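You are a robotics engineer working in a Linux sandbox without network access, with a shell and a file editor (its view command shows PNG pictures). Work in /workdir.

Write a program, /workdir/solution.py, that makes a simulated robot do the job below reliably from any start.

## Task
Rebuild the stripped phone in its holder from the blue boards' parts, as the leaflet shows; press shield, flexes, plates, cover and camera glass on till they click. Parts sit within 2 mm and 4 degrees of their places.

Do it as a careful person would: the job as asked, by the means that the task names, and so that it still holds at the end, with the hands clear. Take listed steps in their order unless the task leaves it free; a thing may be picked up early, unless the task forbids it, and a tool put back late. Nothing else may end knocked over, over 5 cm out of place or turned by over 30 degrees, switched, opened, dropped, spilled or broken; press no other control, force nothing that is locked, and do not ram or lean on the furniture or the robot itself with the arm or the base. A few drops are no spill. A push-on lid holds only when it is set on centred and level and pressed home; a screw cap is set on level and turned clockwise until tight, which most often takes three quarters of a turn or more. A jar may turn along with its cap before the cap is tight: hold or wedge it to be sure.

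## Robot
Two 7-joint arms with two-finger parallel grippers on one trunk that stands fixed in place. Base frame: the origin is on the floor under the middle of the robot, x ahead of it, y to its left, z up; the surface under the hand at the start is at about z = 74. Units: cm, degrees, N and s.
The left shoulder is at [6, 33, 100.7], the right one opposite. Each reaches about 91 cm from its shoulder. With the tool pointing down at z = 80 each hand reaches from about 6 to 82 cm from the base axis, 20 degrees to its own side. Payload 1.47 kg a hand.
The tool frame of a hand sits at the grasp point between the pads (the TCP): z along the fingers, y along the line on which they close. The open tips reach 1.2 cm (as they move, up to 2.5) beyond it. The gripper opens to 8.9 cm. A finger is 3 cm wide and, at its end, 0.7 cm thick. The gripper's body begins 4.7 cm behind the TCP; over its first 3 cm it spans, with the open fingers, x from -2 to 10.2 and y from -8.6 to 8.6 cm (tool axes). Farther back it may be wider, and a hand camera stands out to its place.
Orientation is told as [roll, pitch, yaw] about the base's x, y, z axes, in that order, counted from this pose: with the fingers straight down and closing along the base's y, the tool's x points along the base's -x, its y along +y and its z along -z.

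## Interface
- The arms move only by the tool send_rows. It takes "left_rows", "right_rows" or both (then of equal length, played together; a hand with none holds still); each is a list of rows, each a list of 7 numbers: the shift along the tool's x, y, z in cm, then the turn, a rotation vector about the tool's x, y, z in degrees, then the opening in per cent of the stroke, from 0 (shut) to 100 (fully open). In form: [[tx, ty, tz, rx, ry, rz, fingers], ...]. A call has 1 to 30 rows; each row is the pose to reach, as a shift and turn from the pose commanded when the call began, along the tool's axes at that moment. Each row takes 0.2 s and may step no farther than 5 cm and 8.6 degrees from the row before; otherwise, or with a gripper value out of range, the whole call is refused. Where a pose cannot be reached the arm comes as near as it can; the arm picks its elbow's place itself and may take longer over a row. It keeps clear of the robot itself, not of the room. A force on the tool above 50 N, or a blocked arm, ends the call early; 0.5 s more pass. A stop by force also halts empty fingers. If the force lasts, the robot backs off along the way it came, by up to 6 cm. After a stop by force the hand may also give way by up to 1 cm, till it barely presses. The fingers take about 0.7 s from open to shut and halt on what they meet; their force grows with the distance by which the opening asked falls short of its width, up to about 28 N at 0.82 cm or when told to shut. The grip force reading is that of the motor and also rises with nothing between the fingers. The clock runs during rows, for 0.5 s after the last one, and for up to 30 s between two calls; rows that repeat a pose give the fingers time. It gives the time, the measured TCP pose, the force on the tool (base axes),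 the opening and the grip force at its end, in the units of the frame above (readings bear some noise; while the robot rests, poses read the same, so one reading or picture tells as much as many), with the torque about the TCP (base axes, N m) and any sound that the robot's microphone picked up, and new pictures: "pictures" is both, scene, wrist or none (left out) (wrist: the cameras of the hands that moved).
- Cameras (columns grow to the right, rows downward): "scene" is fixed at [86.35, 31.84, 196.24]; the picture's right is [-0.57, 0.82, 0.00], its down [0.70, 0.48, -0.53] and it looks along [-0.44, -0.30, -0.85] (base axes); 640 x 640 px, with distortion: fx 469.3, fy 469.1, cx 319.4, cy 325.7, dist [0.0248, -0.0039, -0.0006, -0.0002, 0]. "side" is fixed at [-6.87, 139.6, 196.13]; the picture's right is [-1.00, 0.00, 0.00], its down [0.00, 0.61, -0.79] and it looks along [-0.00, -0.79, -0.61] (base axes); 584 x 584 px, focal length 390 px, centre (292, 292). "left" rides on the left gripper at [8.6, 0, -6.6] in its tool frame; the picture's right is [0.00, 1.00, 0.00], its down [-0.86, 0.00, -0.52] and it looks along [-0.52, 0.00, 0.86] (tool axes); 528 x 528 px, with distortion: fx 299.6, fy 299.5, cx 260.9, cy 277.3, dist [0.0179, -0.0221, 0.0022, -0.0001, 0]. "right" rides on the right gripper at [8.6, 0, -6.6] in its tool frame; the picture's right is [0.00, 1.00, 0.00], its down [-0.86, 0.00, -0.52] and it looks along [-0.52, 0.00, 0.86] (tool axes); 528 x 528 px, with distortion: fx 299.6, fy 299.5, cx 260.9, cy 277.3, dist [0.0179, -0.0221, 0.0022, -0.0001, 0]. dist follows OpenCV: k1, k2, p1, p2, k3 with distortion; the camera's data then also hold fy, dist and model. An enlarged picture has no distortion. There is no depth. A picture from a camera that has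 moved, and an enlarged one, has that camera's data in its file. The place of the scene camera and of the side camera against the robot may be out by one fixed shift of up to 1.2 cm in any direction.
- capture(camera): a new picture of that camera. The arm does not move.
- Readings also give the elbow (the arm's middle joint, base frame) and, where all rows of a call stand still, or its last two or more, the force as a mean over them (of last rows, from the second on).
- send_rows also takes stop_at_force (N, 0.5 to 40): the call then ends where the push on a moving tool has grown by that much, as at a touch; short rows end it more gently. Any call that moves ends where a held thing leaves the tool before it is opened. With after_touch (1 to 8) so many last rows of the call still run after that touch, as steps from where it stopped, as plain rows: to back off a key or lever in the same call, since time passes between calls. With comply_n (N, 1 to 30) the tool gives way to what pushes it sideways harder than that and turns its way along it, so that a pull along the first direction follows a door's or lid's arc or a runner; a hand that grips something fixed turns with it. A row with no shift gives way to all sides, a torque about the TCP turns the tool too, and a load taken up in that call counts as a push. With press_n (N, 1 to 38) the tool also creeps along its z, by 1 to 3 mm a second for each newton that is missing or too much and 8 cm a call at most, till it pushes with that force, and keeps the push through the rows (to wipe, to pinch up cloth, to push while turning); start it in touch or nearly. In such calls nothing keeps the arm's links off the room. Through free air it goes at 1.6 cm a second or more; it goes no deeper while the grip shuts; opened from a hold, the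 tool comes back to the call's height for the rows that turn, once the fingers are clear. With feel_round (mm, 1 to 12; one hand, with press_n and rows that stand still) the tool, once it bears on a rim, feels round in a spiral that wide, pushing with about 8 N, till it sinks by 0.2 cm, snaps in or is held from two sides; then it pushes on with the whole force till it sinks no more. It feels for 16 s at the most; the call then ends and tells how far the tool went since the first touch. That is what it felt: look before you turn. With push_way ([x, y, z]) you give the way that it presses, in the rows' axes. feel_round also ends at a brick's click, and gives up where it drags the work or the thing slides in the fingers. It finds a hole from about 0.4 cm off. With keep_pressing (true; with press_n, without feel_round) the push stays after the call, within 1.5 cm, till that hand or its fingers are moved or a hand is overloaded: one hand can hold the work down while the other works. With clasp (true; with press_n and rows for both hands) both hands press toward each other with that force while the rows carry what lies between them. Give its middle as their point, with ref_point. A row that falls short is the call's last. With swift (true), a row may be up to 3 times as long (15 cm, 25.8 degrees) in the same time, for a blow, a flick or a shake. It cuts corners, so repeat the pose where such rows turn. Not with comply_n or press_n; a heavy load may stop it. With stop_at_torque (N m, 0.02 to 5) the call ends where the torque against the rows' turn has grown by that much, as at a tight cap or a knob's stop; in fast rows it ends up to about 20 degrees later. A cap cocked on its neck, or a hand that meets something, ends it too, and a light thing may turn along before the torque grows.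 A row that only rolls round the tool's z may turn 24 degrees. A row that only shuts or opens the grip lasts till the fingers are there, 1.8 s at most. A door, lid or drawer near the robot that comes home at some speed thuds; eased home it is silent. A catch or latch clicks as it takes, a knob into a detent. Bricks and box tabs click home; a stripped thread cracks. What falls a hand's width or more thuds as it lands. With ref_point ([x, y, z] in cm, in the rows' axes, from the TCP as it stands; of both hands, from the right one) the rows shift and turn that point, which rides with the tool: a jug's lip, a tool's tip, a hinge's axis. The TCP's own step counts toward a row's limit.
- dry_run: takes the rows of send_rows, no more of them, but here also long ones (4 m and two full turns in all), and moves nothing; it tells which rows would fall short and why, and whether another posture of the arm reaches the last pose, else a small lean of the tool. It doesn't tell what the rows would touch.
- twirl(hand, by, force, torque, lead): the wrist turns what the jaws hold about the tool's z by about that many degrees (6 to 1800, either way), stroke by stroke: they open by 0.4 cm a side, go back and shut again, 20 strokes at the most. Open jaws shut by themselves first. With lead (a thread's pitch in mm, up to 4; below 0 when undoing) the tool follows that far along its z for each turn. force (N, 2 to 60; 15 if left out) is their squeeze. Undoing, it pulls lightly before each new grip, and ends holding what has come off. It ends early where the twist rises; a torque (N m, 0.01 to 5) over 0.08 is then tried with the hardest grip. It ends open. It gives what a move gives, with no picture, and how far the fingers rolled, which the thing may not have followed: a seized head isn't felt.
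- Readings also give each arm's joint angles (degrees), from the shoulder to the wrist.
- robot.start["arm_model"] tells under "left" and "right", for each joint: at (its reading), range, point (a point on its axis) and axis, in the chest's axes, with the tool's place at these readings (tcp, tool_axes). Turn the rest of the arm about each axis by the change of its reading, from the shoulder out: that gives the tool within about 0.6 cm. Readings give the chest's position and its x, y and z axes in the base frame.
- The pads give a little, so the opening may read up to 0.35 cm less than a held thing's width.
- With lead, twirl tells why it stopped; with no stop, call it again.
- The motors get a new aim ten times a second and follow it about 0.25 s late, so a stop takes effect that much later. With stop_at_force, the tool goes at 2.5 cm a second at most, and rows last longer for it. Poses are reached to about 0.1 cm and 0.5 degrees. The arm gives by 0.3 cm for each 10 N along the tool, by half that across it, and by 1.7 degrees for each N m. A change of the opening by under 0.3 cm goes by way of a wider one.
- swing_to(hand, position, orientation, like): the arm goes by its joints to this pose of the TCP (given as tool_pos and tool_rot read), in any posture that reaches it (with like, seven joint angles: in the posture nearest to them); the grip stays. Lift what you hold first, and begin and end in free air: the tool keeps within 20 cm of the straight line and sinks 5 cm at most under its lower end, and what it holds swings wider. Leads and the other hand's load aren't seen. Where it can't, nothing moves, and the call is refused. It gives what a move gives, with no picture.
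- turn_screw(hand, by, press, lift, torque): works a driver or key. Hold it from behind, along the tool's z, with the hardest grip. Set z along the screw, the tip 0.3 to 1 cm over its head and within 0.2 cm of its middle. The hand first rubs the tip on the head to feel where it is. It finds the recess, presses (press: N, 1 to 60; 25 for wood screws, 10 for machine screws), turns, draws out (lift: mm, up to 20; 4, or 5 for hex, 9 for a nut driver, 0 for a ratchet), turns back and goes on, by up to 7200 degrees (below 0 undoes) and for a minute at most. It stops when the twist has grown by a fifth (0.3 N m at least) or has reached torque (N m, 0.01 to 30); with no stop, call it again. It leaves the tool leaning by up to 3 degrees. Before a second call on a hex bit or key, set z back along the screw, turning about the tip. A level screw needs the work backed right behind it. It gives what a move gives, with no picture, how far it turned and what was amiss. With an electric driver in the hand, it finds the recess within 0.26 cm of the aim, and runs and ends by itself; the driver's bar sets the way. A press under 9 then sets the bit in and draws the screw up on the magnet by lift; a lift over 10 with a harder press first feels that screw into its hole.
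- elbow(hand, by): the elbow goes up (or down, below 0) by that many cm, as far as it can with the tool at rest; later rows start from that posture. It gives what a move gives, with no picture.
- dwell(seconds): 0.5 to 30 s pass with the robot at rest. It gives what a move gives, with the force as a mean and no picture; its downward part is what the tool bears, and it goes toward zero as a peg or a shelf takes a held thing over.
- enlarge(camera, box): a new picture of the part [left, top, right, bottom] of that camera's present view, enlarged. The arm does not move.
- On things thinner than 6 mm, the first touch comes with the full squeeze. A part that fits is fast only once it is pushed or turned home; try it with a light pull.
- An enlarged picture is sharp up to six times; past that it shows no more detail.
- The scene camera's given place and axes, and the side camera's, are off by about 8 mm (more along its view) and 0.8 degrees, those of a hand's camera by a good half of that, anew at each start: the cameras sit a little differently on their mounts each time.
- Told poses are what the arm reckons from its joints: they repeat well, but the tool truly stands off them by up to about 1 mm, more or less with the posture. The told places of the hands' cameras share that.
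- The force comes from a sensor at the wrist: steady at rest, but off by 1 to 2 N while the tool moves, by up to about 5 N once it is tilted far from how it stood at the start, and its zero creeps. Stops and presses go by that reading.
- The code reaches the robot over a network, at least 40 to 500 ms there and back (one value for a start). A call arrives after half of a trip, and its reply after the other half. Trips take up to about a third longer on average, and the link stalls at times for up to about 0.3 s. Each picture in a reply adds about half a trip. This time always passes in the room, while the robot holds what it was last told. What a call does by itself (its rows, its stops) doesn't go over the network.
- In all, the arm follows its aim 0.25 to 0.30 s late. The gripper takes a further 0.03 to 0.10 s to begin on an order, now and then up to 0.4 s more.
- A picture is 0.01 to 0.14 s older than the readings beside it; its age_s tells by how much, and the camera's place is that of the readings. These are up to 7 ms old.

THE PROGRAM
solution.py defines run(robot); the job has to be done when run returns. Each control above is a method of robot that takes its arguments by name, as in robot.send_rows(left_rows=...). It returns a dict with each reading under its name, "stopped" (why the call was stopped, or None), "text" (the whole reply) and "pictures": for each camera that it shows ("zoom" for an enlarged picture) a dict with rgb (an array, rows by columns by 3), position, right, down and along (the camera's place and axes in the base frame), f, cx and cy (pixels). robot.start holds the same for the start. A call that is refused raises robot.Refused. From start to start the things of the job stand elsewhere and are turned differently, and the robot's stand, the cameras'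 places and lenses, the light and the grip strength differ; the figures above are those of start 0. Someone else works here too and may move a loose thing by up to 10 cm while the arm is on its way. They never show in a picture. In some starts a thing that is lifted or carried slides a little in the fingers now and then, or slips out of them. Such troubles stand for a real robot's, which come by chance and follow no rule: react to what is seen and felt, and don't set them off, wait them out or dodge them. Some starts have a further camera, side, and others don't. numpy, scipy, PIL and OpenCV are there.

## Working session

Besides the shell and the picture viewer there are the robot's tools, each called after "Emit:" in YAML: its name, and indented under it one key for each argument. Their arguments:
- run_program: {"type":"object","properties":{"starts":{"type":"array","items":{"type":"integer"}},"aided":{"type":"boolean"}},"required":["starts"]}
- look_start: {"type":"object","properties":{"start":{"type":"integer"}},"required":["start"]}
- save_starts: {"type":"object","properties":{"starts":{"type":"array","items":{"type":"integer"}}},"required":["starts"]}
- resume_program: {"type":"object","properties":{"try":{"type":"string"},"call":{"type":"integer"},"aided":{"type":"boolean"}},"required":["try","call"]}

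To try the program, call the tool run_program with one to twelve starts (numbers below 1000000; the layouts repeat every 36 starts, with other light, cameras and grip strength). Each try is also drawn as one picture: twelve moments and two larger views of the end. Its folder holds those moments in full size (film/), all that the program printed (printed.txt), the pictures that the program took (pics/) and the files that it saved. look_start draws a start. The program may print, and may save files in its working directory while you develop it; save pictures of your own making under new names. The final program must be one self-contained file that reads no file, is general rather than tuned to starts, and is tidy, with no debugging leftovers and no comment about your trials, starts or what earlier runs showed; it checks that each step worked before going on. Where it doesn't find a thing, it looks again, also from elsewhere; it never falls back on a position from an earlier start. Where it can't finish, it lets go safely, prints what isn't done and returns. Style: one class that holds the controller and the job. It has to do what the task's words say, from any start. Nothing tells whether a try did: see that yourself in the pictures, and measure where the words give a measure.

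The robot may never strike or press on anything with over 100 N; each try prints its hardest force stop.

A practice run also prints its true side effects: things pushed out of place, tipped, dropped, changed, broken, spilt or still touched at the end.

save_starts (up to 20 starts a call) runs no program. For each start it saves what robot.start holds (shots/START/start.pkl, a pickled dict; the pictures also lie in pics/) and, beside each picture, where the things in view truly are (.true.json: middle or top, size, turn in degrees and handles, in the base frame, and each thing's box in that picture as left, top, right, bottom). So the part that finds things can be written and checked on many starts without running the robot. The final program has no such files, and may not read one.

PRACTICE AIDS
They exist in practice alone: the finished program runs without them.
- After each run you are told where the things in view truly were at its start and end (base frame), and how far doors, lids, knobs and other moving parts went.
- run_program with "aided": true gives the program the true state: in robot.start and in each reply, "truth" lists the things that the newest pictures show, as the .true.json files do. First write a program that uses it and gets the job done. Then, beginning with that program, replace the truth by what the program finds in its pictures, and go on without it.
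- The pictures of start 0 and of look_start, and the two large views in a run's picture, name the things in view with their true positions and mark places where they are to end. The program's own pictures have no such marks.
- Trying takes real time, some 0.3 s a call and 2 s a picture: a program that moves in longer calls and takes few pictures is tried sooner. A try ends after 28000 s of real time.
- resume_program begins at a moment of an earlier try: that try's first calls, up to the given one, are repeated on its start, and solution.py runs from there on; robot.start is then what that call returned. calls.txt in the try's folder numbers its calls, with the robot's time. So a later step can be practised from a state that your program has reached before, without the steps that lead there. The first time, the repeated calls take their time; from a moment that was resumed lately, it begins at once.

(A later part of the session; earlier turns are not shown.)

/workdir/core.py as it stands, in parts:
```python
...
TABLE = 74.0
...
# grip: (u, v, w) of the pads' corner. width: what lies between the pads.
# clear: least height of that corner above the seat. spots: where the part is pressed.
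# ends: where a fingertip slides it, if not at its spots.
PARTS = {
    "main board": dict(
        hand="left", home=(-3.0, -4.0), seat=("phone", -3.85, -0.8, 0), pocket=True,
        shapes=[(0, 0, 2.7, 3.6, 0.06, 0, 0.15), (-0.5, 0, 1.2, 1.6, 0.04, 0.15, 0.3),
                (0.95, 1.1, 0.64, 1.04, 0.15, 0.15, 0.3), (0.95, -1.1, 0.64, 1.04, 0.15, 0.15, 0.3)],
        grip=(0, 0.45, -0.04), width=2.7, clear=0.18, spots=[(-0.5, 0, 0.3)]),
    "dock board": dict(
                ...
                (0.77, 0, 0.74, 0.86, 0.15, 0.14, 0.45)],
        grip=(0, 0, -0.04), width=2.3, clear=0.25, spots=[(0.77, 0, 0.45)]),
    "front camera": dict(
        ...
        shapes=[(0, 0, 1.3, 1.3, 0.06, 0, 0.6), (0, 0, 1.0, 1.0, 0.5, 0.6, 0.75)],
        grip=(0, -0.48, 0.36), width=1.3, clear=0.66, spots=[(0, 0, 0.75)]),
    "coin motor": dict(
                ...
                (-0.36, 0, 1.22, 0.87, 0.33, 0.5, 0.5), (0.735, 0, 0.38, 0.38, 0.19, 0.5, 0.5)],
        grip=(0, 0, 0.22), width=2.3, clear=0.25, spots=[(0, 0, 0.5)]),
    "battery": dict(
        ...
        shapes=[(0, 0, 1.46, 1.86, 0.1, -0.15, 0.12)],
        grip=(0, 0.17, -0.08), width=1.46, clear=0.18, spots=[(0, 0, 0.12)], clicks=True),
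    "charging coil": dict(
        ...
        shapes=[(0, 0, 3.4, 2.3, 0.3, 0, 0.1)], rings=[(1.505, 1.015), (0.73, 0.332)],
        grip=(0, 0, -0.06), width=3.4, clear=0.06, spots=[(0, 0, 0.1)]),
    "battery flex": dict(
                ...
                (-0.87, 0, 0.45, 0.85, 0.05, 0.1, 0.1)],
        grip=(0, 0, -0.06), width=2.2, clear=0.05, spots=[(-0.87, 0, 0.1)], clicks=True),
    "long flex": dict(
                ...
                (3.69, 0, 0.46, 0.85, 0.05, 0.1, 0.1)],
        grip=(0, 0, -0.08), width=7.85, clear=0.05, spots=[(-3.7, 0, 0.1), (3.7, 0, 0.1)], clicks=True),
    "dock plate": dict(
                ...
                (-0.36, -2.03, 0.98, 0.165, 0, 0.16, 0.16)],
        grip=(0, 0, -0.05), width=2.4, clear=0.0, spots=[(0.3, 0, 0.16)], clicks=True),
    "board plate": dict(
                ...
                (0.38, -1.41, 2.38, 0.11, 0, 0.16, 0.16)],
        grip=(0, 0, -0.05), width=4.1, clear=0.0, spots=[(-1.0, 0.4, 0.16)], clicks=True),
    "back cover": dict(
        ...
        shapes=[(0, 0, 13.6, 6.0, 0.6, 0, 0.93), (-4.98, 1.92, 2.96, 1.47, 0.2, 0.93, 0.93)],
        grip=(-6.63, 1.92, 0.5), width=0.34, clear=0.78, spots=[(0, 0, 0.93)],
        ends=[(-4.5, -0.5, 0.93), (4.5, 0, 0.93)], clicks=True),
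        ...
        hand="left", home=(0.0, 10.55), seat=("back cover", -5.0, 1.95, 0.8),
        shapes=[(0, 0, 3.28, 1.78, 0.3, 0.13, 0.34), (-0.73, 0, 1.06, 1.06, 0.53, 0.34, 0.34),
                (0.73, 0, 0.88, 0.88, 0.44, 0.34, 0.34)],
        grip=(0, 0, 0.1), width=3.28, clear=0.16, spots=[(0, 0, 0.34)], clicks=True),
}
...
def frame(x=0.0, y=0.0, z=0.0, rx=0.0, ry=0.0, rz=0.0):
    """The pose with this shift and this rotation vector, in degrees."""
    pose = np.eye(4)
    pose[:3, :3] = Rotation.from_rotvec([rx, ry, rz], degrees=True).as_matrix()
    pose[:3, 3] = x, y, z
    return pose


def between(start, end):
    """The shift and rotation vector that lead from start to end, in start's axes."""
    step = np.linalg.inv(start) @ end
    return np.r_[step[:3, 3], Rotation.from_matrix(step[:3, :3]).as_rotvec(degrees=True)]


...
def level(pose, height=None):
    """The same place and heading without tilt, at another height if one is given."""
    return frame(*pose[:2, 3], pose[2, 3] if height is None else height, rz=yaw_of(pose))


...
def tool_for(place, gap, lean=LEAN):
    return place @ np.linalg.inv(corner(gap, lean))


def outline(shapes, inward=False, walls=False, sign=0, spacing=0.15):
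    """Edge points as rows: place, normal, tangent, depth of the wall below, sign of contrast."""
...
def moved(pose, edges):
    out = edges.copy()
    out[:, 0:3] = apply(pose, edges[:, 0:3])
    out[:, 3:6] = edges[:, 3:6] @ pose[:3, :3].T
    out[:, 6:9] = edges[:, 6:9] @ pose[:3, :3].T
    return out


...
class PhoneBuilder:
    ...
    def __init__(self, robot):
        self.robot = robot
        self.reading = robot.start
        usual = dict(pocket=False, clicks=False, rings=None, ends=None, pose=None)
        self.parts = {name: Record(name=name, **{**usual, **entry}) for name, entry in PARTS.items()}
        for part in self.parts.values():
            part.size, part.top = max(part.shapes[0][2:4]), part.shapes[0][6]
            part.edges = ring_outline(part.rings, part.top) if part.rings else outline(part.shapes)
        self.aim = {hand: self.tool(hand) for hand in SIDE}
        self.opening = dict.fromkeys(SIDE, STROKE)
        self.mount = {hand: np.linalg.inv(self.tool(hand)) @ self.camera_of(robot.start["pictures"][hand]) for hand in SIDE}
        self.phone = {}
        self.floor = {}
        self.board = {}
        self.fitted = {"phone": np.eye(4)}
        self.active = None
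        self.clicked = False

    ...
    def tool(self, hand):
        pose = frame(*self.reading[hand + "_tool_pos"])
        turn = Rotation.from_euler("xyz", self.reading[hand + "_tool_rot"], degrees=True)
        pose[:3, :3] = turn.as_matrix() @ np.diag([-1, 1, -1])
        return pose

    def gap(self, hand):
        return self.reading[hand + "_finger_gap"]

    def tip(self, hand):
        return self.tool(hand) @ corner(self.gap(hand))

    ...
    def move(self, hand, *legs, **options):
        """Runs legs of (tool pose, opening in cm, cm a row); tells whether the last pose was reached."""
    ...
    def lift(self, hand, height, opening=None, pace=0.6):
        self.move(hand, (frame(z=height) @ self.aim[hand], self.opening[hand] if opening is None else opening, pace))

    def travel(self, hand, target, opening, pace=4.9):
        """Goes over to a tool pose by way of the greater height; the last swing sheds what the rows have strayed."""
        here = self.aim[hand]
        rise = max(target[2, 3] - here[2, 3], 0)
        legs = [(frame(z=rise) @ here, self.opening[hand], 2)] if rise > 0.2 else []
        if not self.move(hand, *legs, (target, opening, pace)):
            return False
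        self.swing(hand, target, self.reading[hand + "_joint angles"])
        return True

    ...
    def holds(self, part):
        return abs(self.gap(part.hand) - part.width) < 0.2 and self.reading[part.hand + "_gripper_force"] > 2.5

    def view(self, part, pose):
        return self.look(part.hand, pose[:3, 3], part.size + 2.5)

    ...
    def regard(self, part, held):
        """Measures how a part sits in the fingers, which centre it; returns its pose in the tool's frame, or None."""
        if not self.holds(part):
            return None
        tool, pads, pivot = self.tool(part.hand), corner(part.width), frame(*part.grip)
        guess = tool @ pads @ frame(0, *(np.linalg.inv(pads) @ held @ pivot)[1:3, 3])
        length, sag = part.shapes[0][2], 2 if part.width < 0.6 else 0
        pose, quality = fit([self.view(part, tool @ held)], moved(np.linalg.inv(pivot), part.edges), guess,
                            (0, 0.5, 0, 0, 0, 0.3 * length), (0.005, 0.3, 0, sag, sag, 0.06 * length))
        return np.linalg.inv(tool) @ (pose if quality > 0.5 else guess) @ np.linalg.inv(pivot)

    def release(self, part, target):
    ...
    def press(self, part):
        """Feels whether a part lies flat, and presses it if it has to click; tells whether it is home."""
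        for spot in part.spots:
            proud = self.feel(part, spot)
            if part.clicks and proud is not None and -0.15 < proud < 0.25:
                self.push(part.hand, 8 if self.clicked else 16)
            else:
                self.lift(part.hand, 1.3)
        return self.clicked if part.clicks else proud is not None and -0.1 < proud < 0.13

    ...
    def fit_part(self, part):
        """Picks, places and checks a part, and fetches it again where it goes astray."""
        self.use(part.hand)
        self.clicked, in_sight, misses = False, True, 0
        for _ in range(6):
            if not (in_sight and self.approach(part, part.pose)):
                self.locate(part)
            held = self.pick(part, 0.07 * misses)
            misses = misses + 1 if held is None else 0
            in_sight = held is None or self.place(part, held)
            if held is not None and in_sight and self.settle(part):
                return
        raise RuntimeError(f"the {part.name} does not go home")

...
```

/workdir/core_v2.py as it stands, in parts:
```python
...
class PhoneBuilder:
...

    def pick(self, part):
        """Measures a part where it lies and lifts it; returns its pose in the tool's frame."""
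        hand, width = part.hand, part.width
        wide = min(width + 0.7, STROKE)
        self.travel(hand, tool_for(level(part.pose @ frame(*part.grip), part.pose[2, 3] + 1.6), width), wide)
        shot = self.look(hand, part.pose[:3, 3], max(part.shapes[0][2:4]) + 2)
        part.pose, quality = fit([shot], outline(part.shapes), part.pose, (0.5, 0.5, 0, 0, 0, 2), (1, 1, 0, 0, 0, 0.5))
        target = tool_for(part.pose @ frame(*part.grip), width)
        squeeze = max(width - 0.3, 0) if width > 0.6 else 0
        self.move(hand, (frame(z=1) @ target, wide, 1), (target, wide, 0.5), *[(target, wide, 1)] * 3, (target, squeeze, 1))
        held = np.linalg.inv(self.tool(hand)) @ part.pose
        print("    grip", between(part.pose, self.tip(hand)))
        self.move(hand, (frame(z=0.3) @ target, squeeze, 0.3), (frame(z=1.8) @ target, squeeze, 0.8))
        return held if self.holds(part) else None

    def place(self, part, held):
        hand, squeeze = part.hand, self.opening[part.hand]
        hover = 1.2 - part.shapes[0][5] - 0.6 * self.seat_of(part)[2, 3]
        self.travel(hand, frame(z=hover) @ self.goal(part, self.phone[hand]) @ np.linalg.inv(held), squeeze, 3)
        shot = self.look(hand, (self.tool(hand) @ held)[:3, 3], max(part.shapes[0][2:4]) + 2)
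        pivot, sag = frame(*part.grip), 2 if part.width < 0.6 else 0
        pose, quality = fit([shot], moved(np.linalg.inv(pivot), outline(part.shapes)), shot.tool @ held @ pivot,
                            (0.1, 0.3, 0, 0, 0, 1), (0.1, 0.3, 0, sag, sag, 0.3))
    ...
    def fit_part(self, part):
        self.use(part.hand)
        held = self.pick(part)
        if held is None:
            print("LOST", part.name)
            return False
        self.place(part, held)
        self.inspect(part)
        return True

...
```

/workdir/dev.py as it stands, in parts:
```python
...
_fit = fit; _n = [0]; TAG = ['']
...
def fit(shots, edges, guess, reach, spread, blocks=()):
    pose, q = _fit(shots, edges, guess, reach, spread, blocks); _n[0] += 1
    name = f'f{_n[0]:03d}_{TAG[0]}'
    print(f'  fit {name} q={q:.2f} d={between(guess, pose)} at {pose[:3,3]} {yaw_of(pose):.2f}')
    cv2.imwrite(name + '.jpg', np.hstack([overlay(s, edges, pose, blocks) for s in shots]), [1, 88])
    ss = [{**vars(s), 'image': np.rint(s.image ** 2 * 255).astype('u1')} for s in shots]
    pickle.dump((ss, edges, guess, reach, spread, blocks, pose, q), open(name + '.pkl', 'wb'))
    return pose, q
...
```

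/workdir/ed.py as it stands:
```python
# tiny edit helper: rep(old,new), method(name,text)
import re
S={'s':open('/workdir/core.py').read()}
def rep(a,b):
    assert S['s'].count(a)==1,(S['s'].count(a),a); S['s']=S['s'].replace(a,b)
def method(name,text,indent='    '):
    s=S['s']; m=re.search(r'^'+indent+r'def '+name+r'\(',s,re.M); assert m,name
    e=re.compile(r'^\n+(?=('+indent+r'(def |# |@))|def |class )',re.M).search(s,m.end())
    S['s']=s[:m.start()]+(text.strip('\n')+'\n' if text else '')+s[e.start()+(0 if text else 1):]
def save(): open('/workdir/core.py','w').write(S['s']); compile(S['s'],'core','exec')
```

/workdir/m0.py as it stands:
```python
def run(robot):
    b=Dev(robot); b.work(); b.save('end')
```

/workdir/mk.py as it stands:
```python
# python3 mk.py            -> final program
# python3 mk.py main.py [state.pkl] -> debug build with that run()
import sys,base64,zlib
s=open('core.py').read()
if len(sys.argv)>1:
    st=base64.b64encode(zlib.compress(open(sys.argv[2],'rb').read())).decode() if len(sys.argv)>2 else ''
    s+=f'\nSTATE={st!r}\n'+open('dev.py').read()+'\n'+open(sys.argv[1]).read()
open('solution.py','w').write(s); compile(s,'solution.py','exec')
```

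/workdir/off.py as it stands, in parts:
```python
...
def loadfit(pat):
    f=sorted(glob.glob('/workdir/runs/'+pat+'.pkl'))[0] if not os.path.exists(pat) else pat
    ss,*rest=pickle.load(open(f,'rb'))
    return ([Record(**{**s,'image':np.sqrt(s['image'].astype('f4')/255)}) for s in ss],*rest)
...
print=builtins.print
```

View /workdir/tmp/a.png

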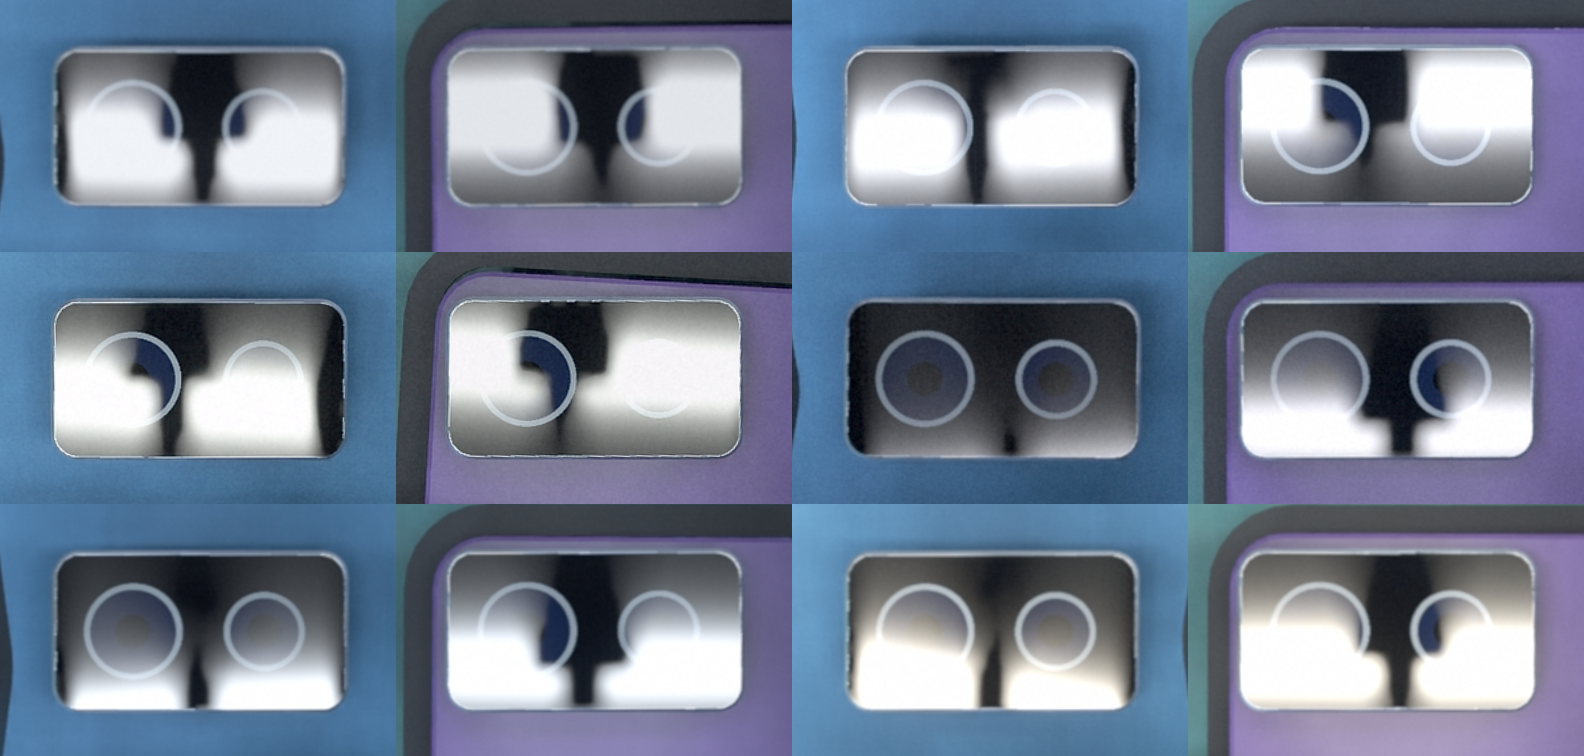

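```bash
cd /workdir; cat > tmp/p1.py <<'E'
exec(open('/workdir/ed.py').read())
rep("""shapes=[(0, 0, 3.28, 1.78, 0.3, 0.13, 0.34), (-0.73, 0, 1.06, 1.06, 0.53, 0.34, 0.34),
                (0.73, 0, 0.88, 0.88, 0.44, 0.34, 0.34)],
        grip=(0, 0, 0.1), width=3.28,""","""shapes=[(0, 0, 3.25, 1.73, 0.28, 0.13, 0.34), (-0.73, 0, 1.1, 1.1, 0.55, 0.34, 0.34),
                (0.72, 0, 0.92, 0.92, 0.46, 0.34, 0.34)],
        grip=(0, 0, 0.08), width=3.3,""")
rep("grip=(0, 0.45, -0.04), width=2.7,","grip=(0, 0.45, -0.08), width=2.69,")
rep("grip=(0, 0, -0.04), width=2.3,","grip=(0, 0, -0.07), width=2.28,")
rep("grip=(0, 0, 0.22), width=2.3,","grip=(0, 0, 0.22), width=2.28,")
rep("grip=(0, -0.48, 0.36), width=1.3,","grip=(0, -0.48, 0.33), width=1.3, twist=5,")
rep("grip=(0, 0.17, -0.08), width=1.46,","grip=(0, 0.17, -0.08), width=1.47,")
rep("grip=(0, 0, -0.06), width=3.4,","grip=(0, 0, -0.12), width=3.39,")
rep("grip=(0, 0, -0.06), width=2.2,","grip=(0, 0, -0.12), width=2.2,")
rep("grip=(0, 0, -0.08), width=7.85,","grip=(0, 0, -0.15), width=7.84,")
rep("grip=(0, 0, -0.05), width=2.4,","grip=(0, 0, -0.08), width=2.4,")
rep("grip=(0, 0, -0.05), width=4.1,","grip=(0, 0, -0.08), width=4.08,")
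rep("width=0.34, clear","width=0.32, clear")
rep("# clear: least height","# twist: how far it may turn between the pads, where that is more than its length suggests.\n# clear: least height")
rep("usual = dict(pocket=False, clicks=False, rings=None, ends=None, pose=None)","usual = dict(pocket=False, clicks=False, rings=None, ends=None, twist=0, pose=None)")
rep("""        rise = max(target[2, 3] - here[2, 3], 0)
        legs = [(frame(z=rise) @ here, self.opening[hand], 2)] if rise > 0.2 else []
        if not self.move(hand, *legs, (target, opening, pace)):
""","""        rise = target[2, 3] - here[2, 3]
        legs = [(target, opening, pace)]
        if rise > 0.2:
            legs = [(frame(z=rise) @ here, self.opening[hand], 2), *legs]
        elif rise < -0.5:
            legs = [(frame(z=-rise) @ target, opening, pace), (target, opening, min(pace, -rise / 2))]
        if not self.move(hand, *legs):
""")
method('push','''
    def push(self, hand):
        """Presses straight down from a touch, harder while nothing has clicked, then lifts off."""
        for force in (6, 14):
            here = self.aim[hand]
            self.move(hand, *[(here, self.opening[hand], 1)] * 7, press_n=force, push_way=(-here[2, :3]).tolist(), comply_n=2)
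            self.aim[hand] = self.tool(hand)
            if self.clicked:
                break
        self.lift(hand, 1.4)
        self.aim[hand] = self.tool(hand)
''')
rep("self.push(part.hand, 8 if self.clicked else 16)","self.push(part.hand)")
method('pick','''
    def pick(self, part):
        """Lifts a part from where it was measured; returns its pose in the tool's frame, or None."""
        hand, width = part.hand, part.width
        wide, squeeze = self.opening[hand], width - 0.3 if width > 0.6 else 0
        grip = part.pose @ frame(*part.grip)
        self.move(hand, (frame(z=1) @ tool_for(grip, width), wide, 1))
        for deeper in (0, 0.09, 0.18):
            target = tool_for(frame(z=-deeper) @ grip, width)
            free = self.move(hand, (frame(z=0.3) @ target, wide, 0.35), (target, wide, 0.15), stop_at_force=3)
            if not free:
                target = tool_for(level(grip, max(self.tip(hand)[2, 3] + 0.02, grip[2, 3] - deeper)), width)
            self.move(hand, (target, wide, 1), (target, squeeze, 1))
            on_pads = self.gap(hand) > width - (0.025 if part.grip[2] < 0 else 0.06)
            if on_pads or not free or deeper > 0.1:
                break
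            self.move(hand, (target, wide, 1))
        held = np.linalg.inv(self.tool(hand)) @ part.pose
        height = max(TABLE + 3 + 0.1 * part.size - part.pose[2, 3], 1 + 0.1 * part.size)
        self.move(hand, (frame(z=0.3) @ target, squeeze, 0.3), (frame(z=height) @ target, squeeze, 0.8))
        return held if self.holds(part) else None
''')
rep("""        length, sag = part.shapes[0][2], 2 if part.width < 0.6 else 0
        pose, quality = fit([self.view(part, tool @ held)], moved(np.linalg.inv(pivot), part.edges), guess,
                            (0, 0.5, 0, 0, 0, 0.3 * length), (0.005, 0.3, 0, sag, sag, 0.06 * length))
""","""        length, sag = part.shapes[0][2], 2 if part.width < 0.6 else 0
        pose, quality = fit([self.view(part, tool @ held)], moved(np.linalg.inv(pivot), part.edges), guess,
                            (0, 0.5, 0, 0, 0, 0.3 * length + 2 * part.twist),
                            (0.005 + 0.004 * part.twist, 0.3, 0, sag, sag, 0.06 * length + part.twist))
""")
rep("""        self.clicked, in_sight, misses = False, True, 0
""","""        self.clicked, in_sight = False, True
""")
rep("""            held = self.pick(part, 0.07 * misses)
            misses = misses + 1 if held is None else 0
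""","""            held = self.pick(part)
""")
save()
E
python3 tmp/p1.py; cat > tmp/e8.py <<'E'
exec(open('/workdir/off.py').read())
E=outline(PARTS['camera glass']['shapes'])
for st in (1,2,4,5,7,8,10,11,12,13):
    fs=sorted(glob.glob(f'/workdir/runs/021_start{st}/f*camera_glass.pkl'))
    L=[loadfit(f) for f in fs]; L=[l for l in L if len(l[1])==len(L[0][1])]; s=''
    for l in (L[0],[x for x in L if x[4][2]>0 and x[4][2]<.05][0]):
        ss,edges,guess,reach,spread,blocks,pose,q=l
        p,q2=_fit(ss,E,guess,reach,spread); s+=f' {q:.2f}->{q2:.2f} {between(pose,p)[[0,1,5]]}'
    print(st,s)
E
python3 tmp/e8.py; for d in runs/021_*; do grep -A14 "== back cover" $d/printed.txt | grep -A3 GRIP | grep fit | cut -c1-100; done
```

```text
1  0.96->0.90 [ 0.008 -0.02   0.058] 1.00->0.99 [-0.006 -0.003 -0.029]
2  0.80->0.72 [ 0.015 -0.031  0.029] 0.74->0.83 [-0.001  0.01   0.266]
4  0.77->0.81 [-0.009 -0.029 -0.112] 0.72->0.82 [0.001 0.015 0.074]
5  0.91->0.98 [ 0.003 -0.022 -0.089] 0.76->0.98 [ 0.005 -0.005  0.041]
7  0.94->0.96 [-0.002 -0.023 -0.089] 0.75->0.91 [ 0.    -0.021  0.092]
8  0.75->0.85 [-0.005 -0.026 -0.1  ] 0.70->0.86 [-0.002 -0.003 -0.637]
10  0.79->0.88 [-0.002 -0.027 -0.157] 0.66->0.88 [-0.001 -0.019 -0.049]
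11  0.93->0.86 [ 0.014 -0.021 -0.174] 0.85->0.90 [ 0.    -0.022  0.186]
12  0.90->0.88 [ 0.009 -0.028 -0.092] 0.71->0.86 [-0.    -0.019  0.172]
13  0.86->0.88 [-0.005 -0.028  0.023] 0.65->0.85 [ 0.003 -0.017  0.053]
  fit f092_back_cover q=0.92 d=[ 0.005  0.079  0.     1.76  -0.99   0.239] at [71.457 15.155 77.376]
  fit f096_back_cover q=0.99 d=[-0.002 -0.004  0.     0.675  0.307  0.069] at [76.367 10.129 77.307]
  fit f099_back_cover q=0.99 d=[ 0.002  0.05   0.     0.605 -0.873  0.438] at [76.343  5.178 77.323]
  fit f094_back_cover q=0.97 d=[ 0.002 -0.023  0.     0.451  0.294  0.253] at [71.334 15.148 77.344]
  fit f096_back_cover q=0.90 d=[-0.002 -0.013 -0.     0.092  0.138 -0.002] at [71.372 15.035 77.298]
  fit f110_back_cover q=0.92 d=[ 0.003  0.021 -0.     0.637 -0.588  0.131] at [76.431 15.083 77.326]
  fit f144_back_cover q=0.93 d=[ 0.002 -0.02  -0.     0.686 -0.83   0.07 ] at [76.391  9.99  77.365]
  fit f090_back_cover q=0.93 d=[ 0.     0.039  0.    -0.153  0.158  0.176] at [71.4   15.127 77.331]
  fit f090_back_cover q=0.87 d=[ 0.003  0.008  0.     0.909 -0.206  0.099] at [71.519 15.13  77.375]
  fit f092_back_cover q=0.75 d=[ 0.003 -0.     0.     0.518 -0.614  0.187] at [76.402  9.958 77.442]
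```

```bash
cd /workdir; sed -i 's/0.3, 0, sag, sag, 0.06/0.3, 0, sag, sag \/ 5, 0.06/' core.py; python3 mk.py m0.py
```

```text
(no output)
```

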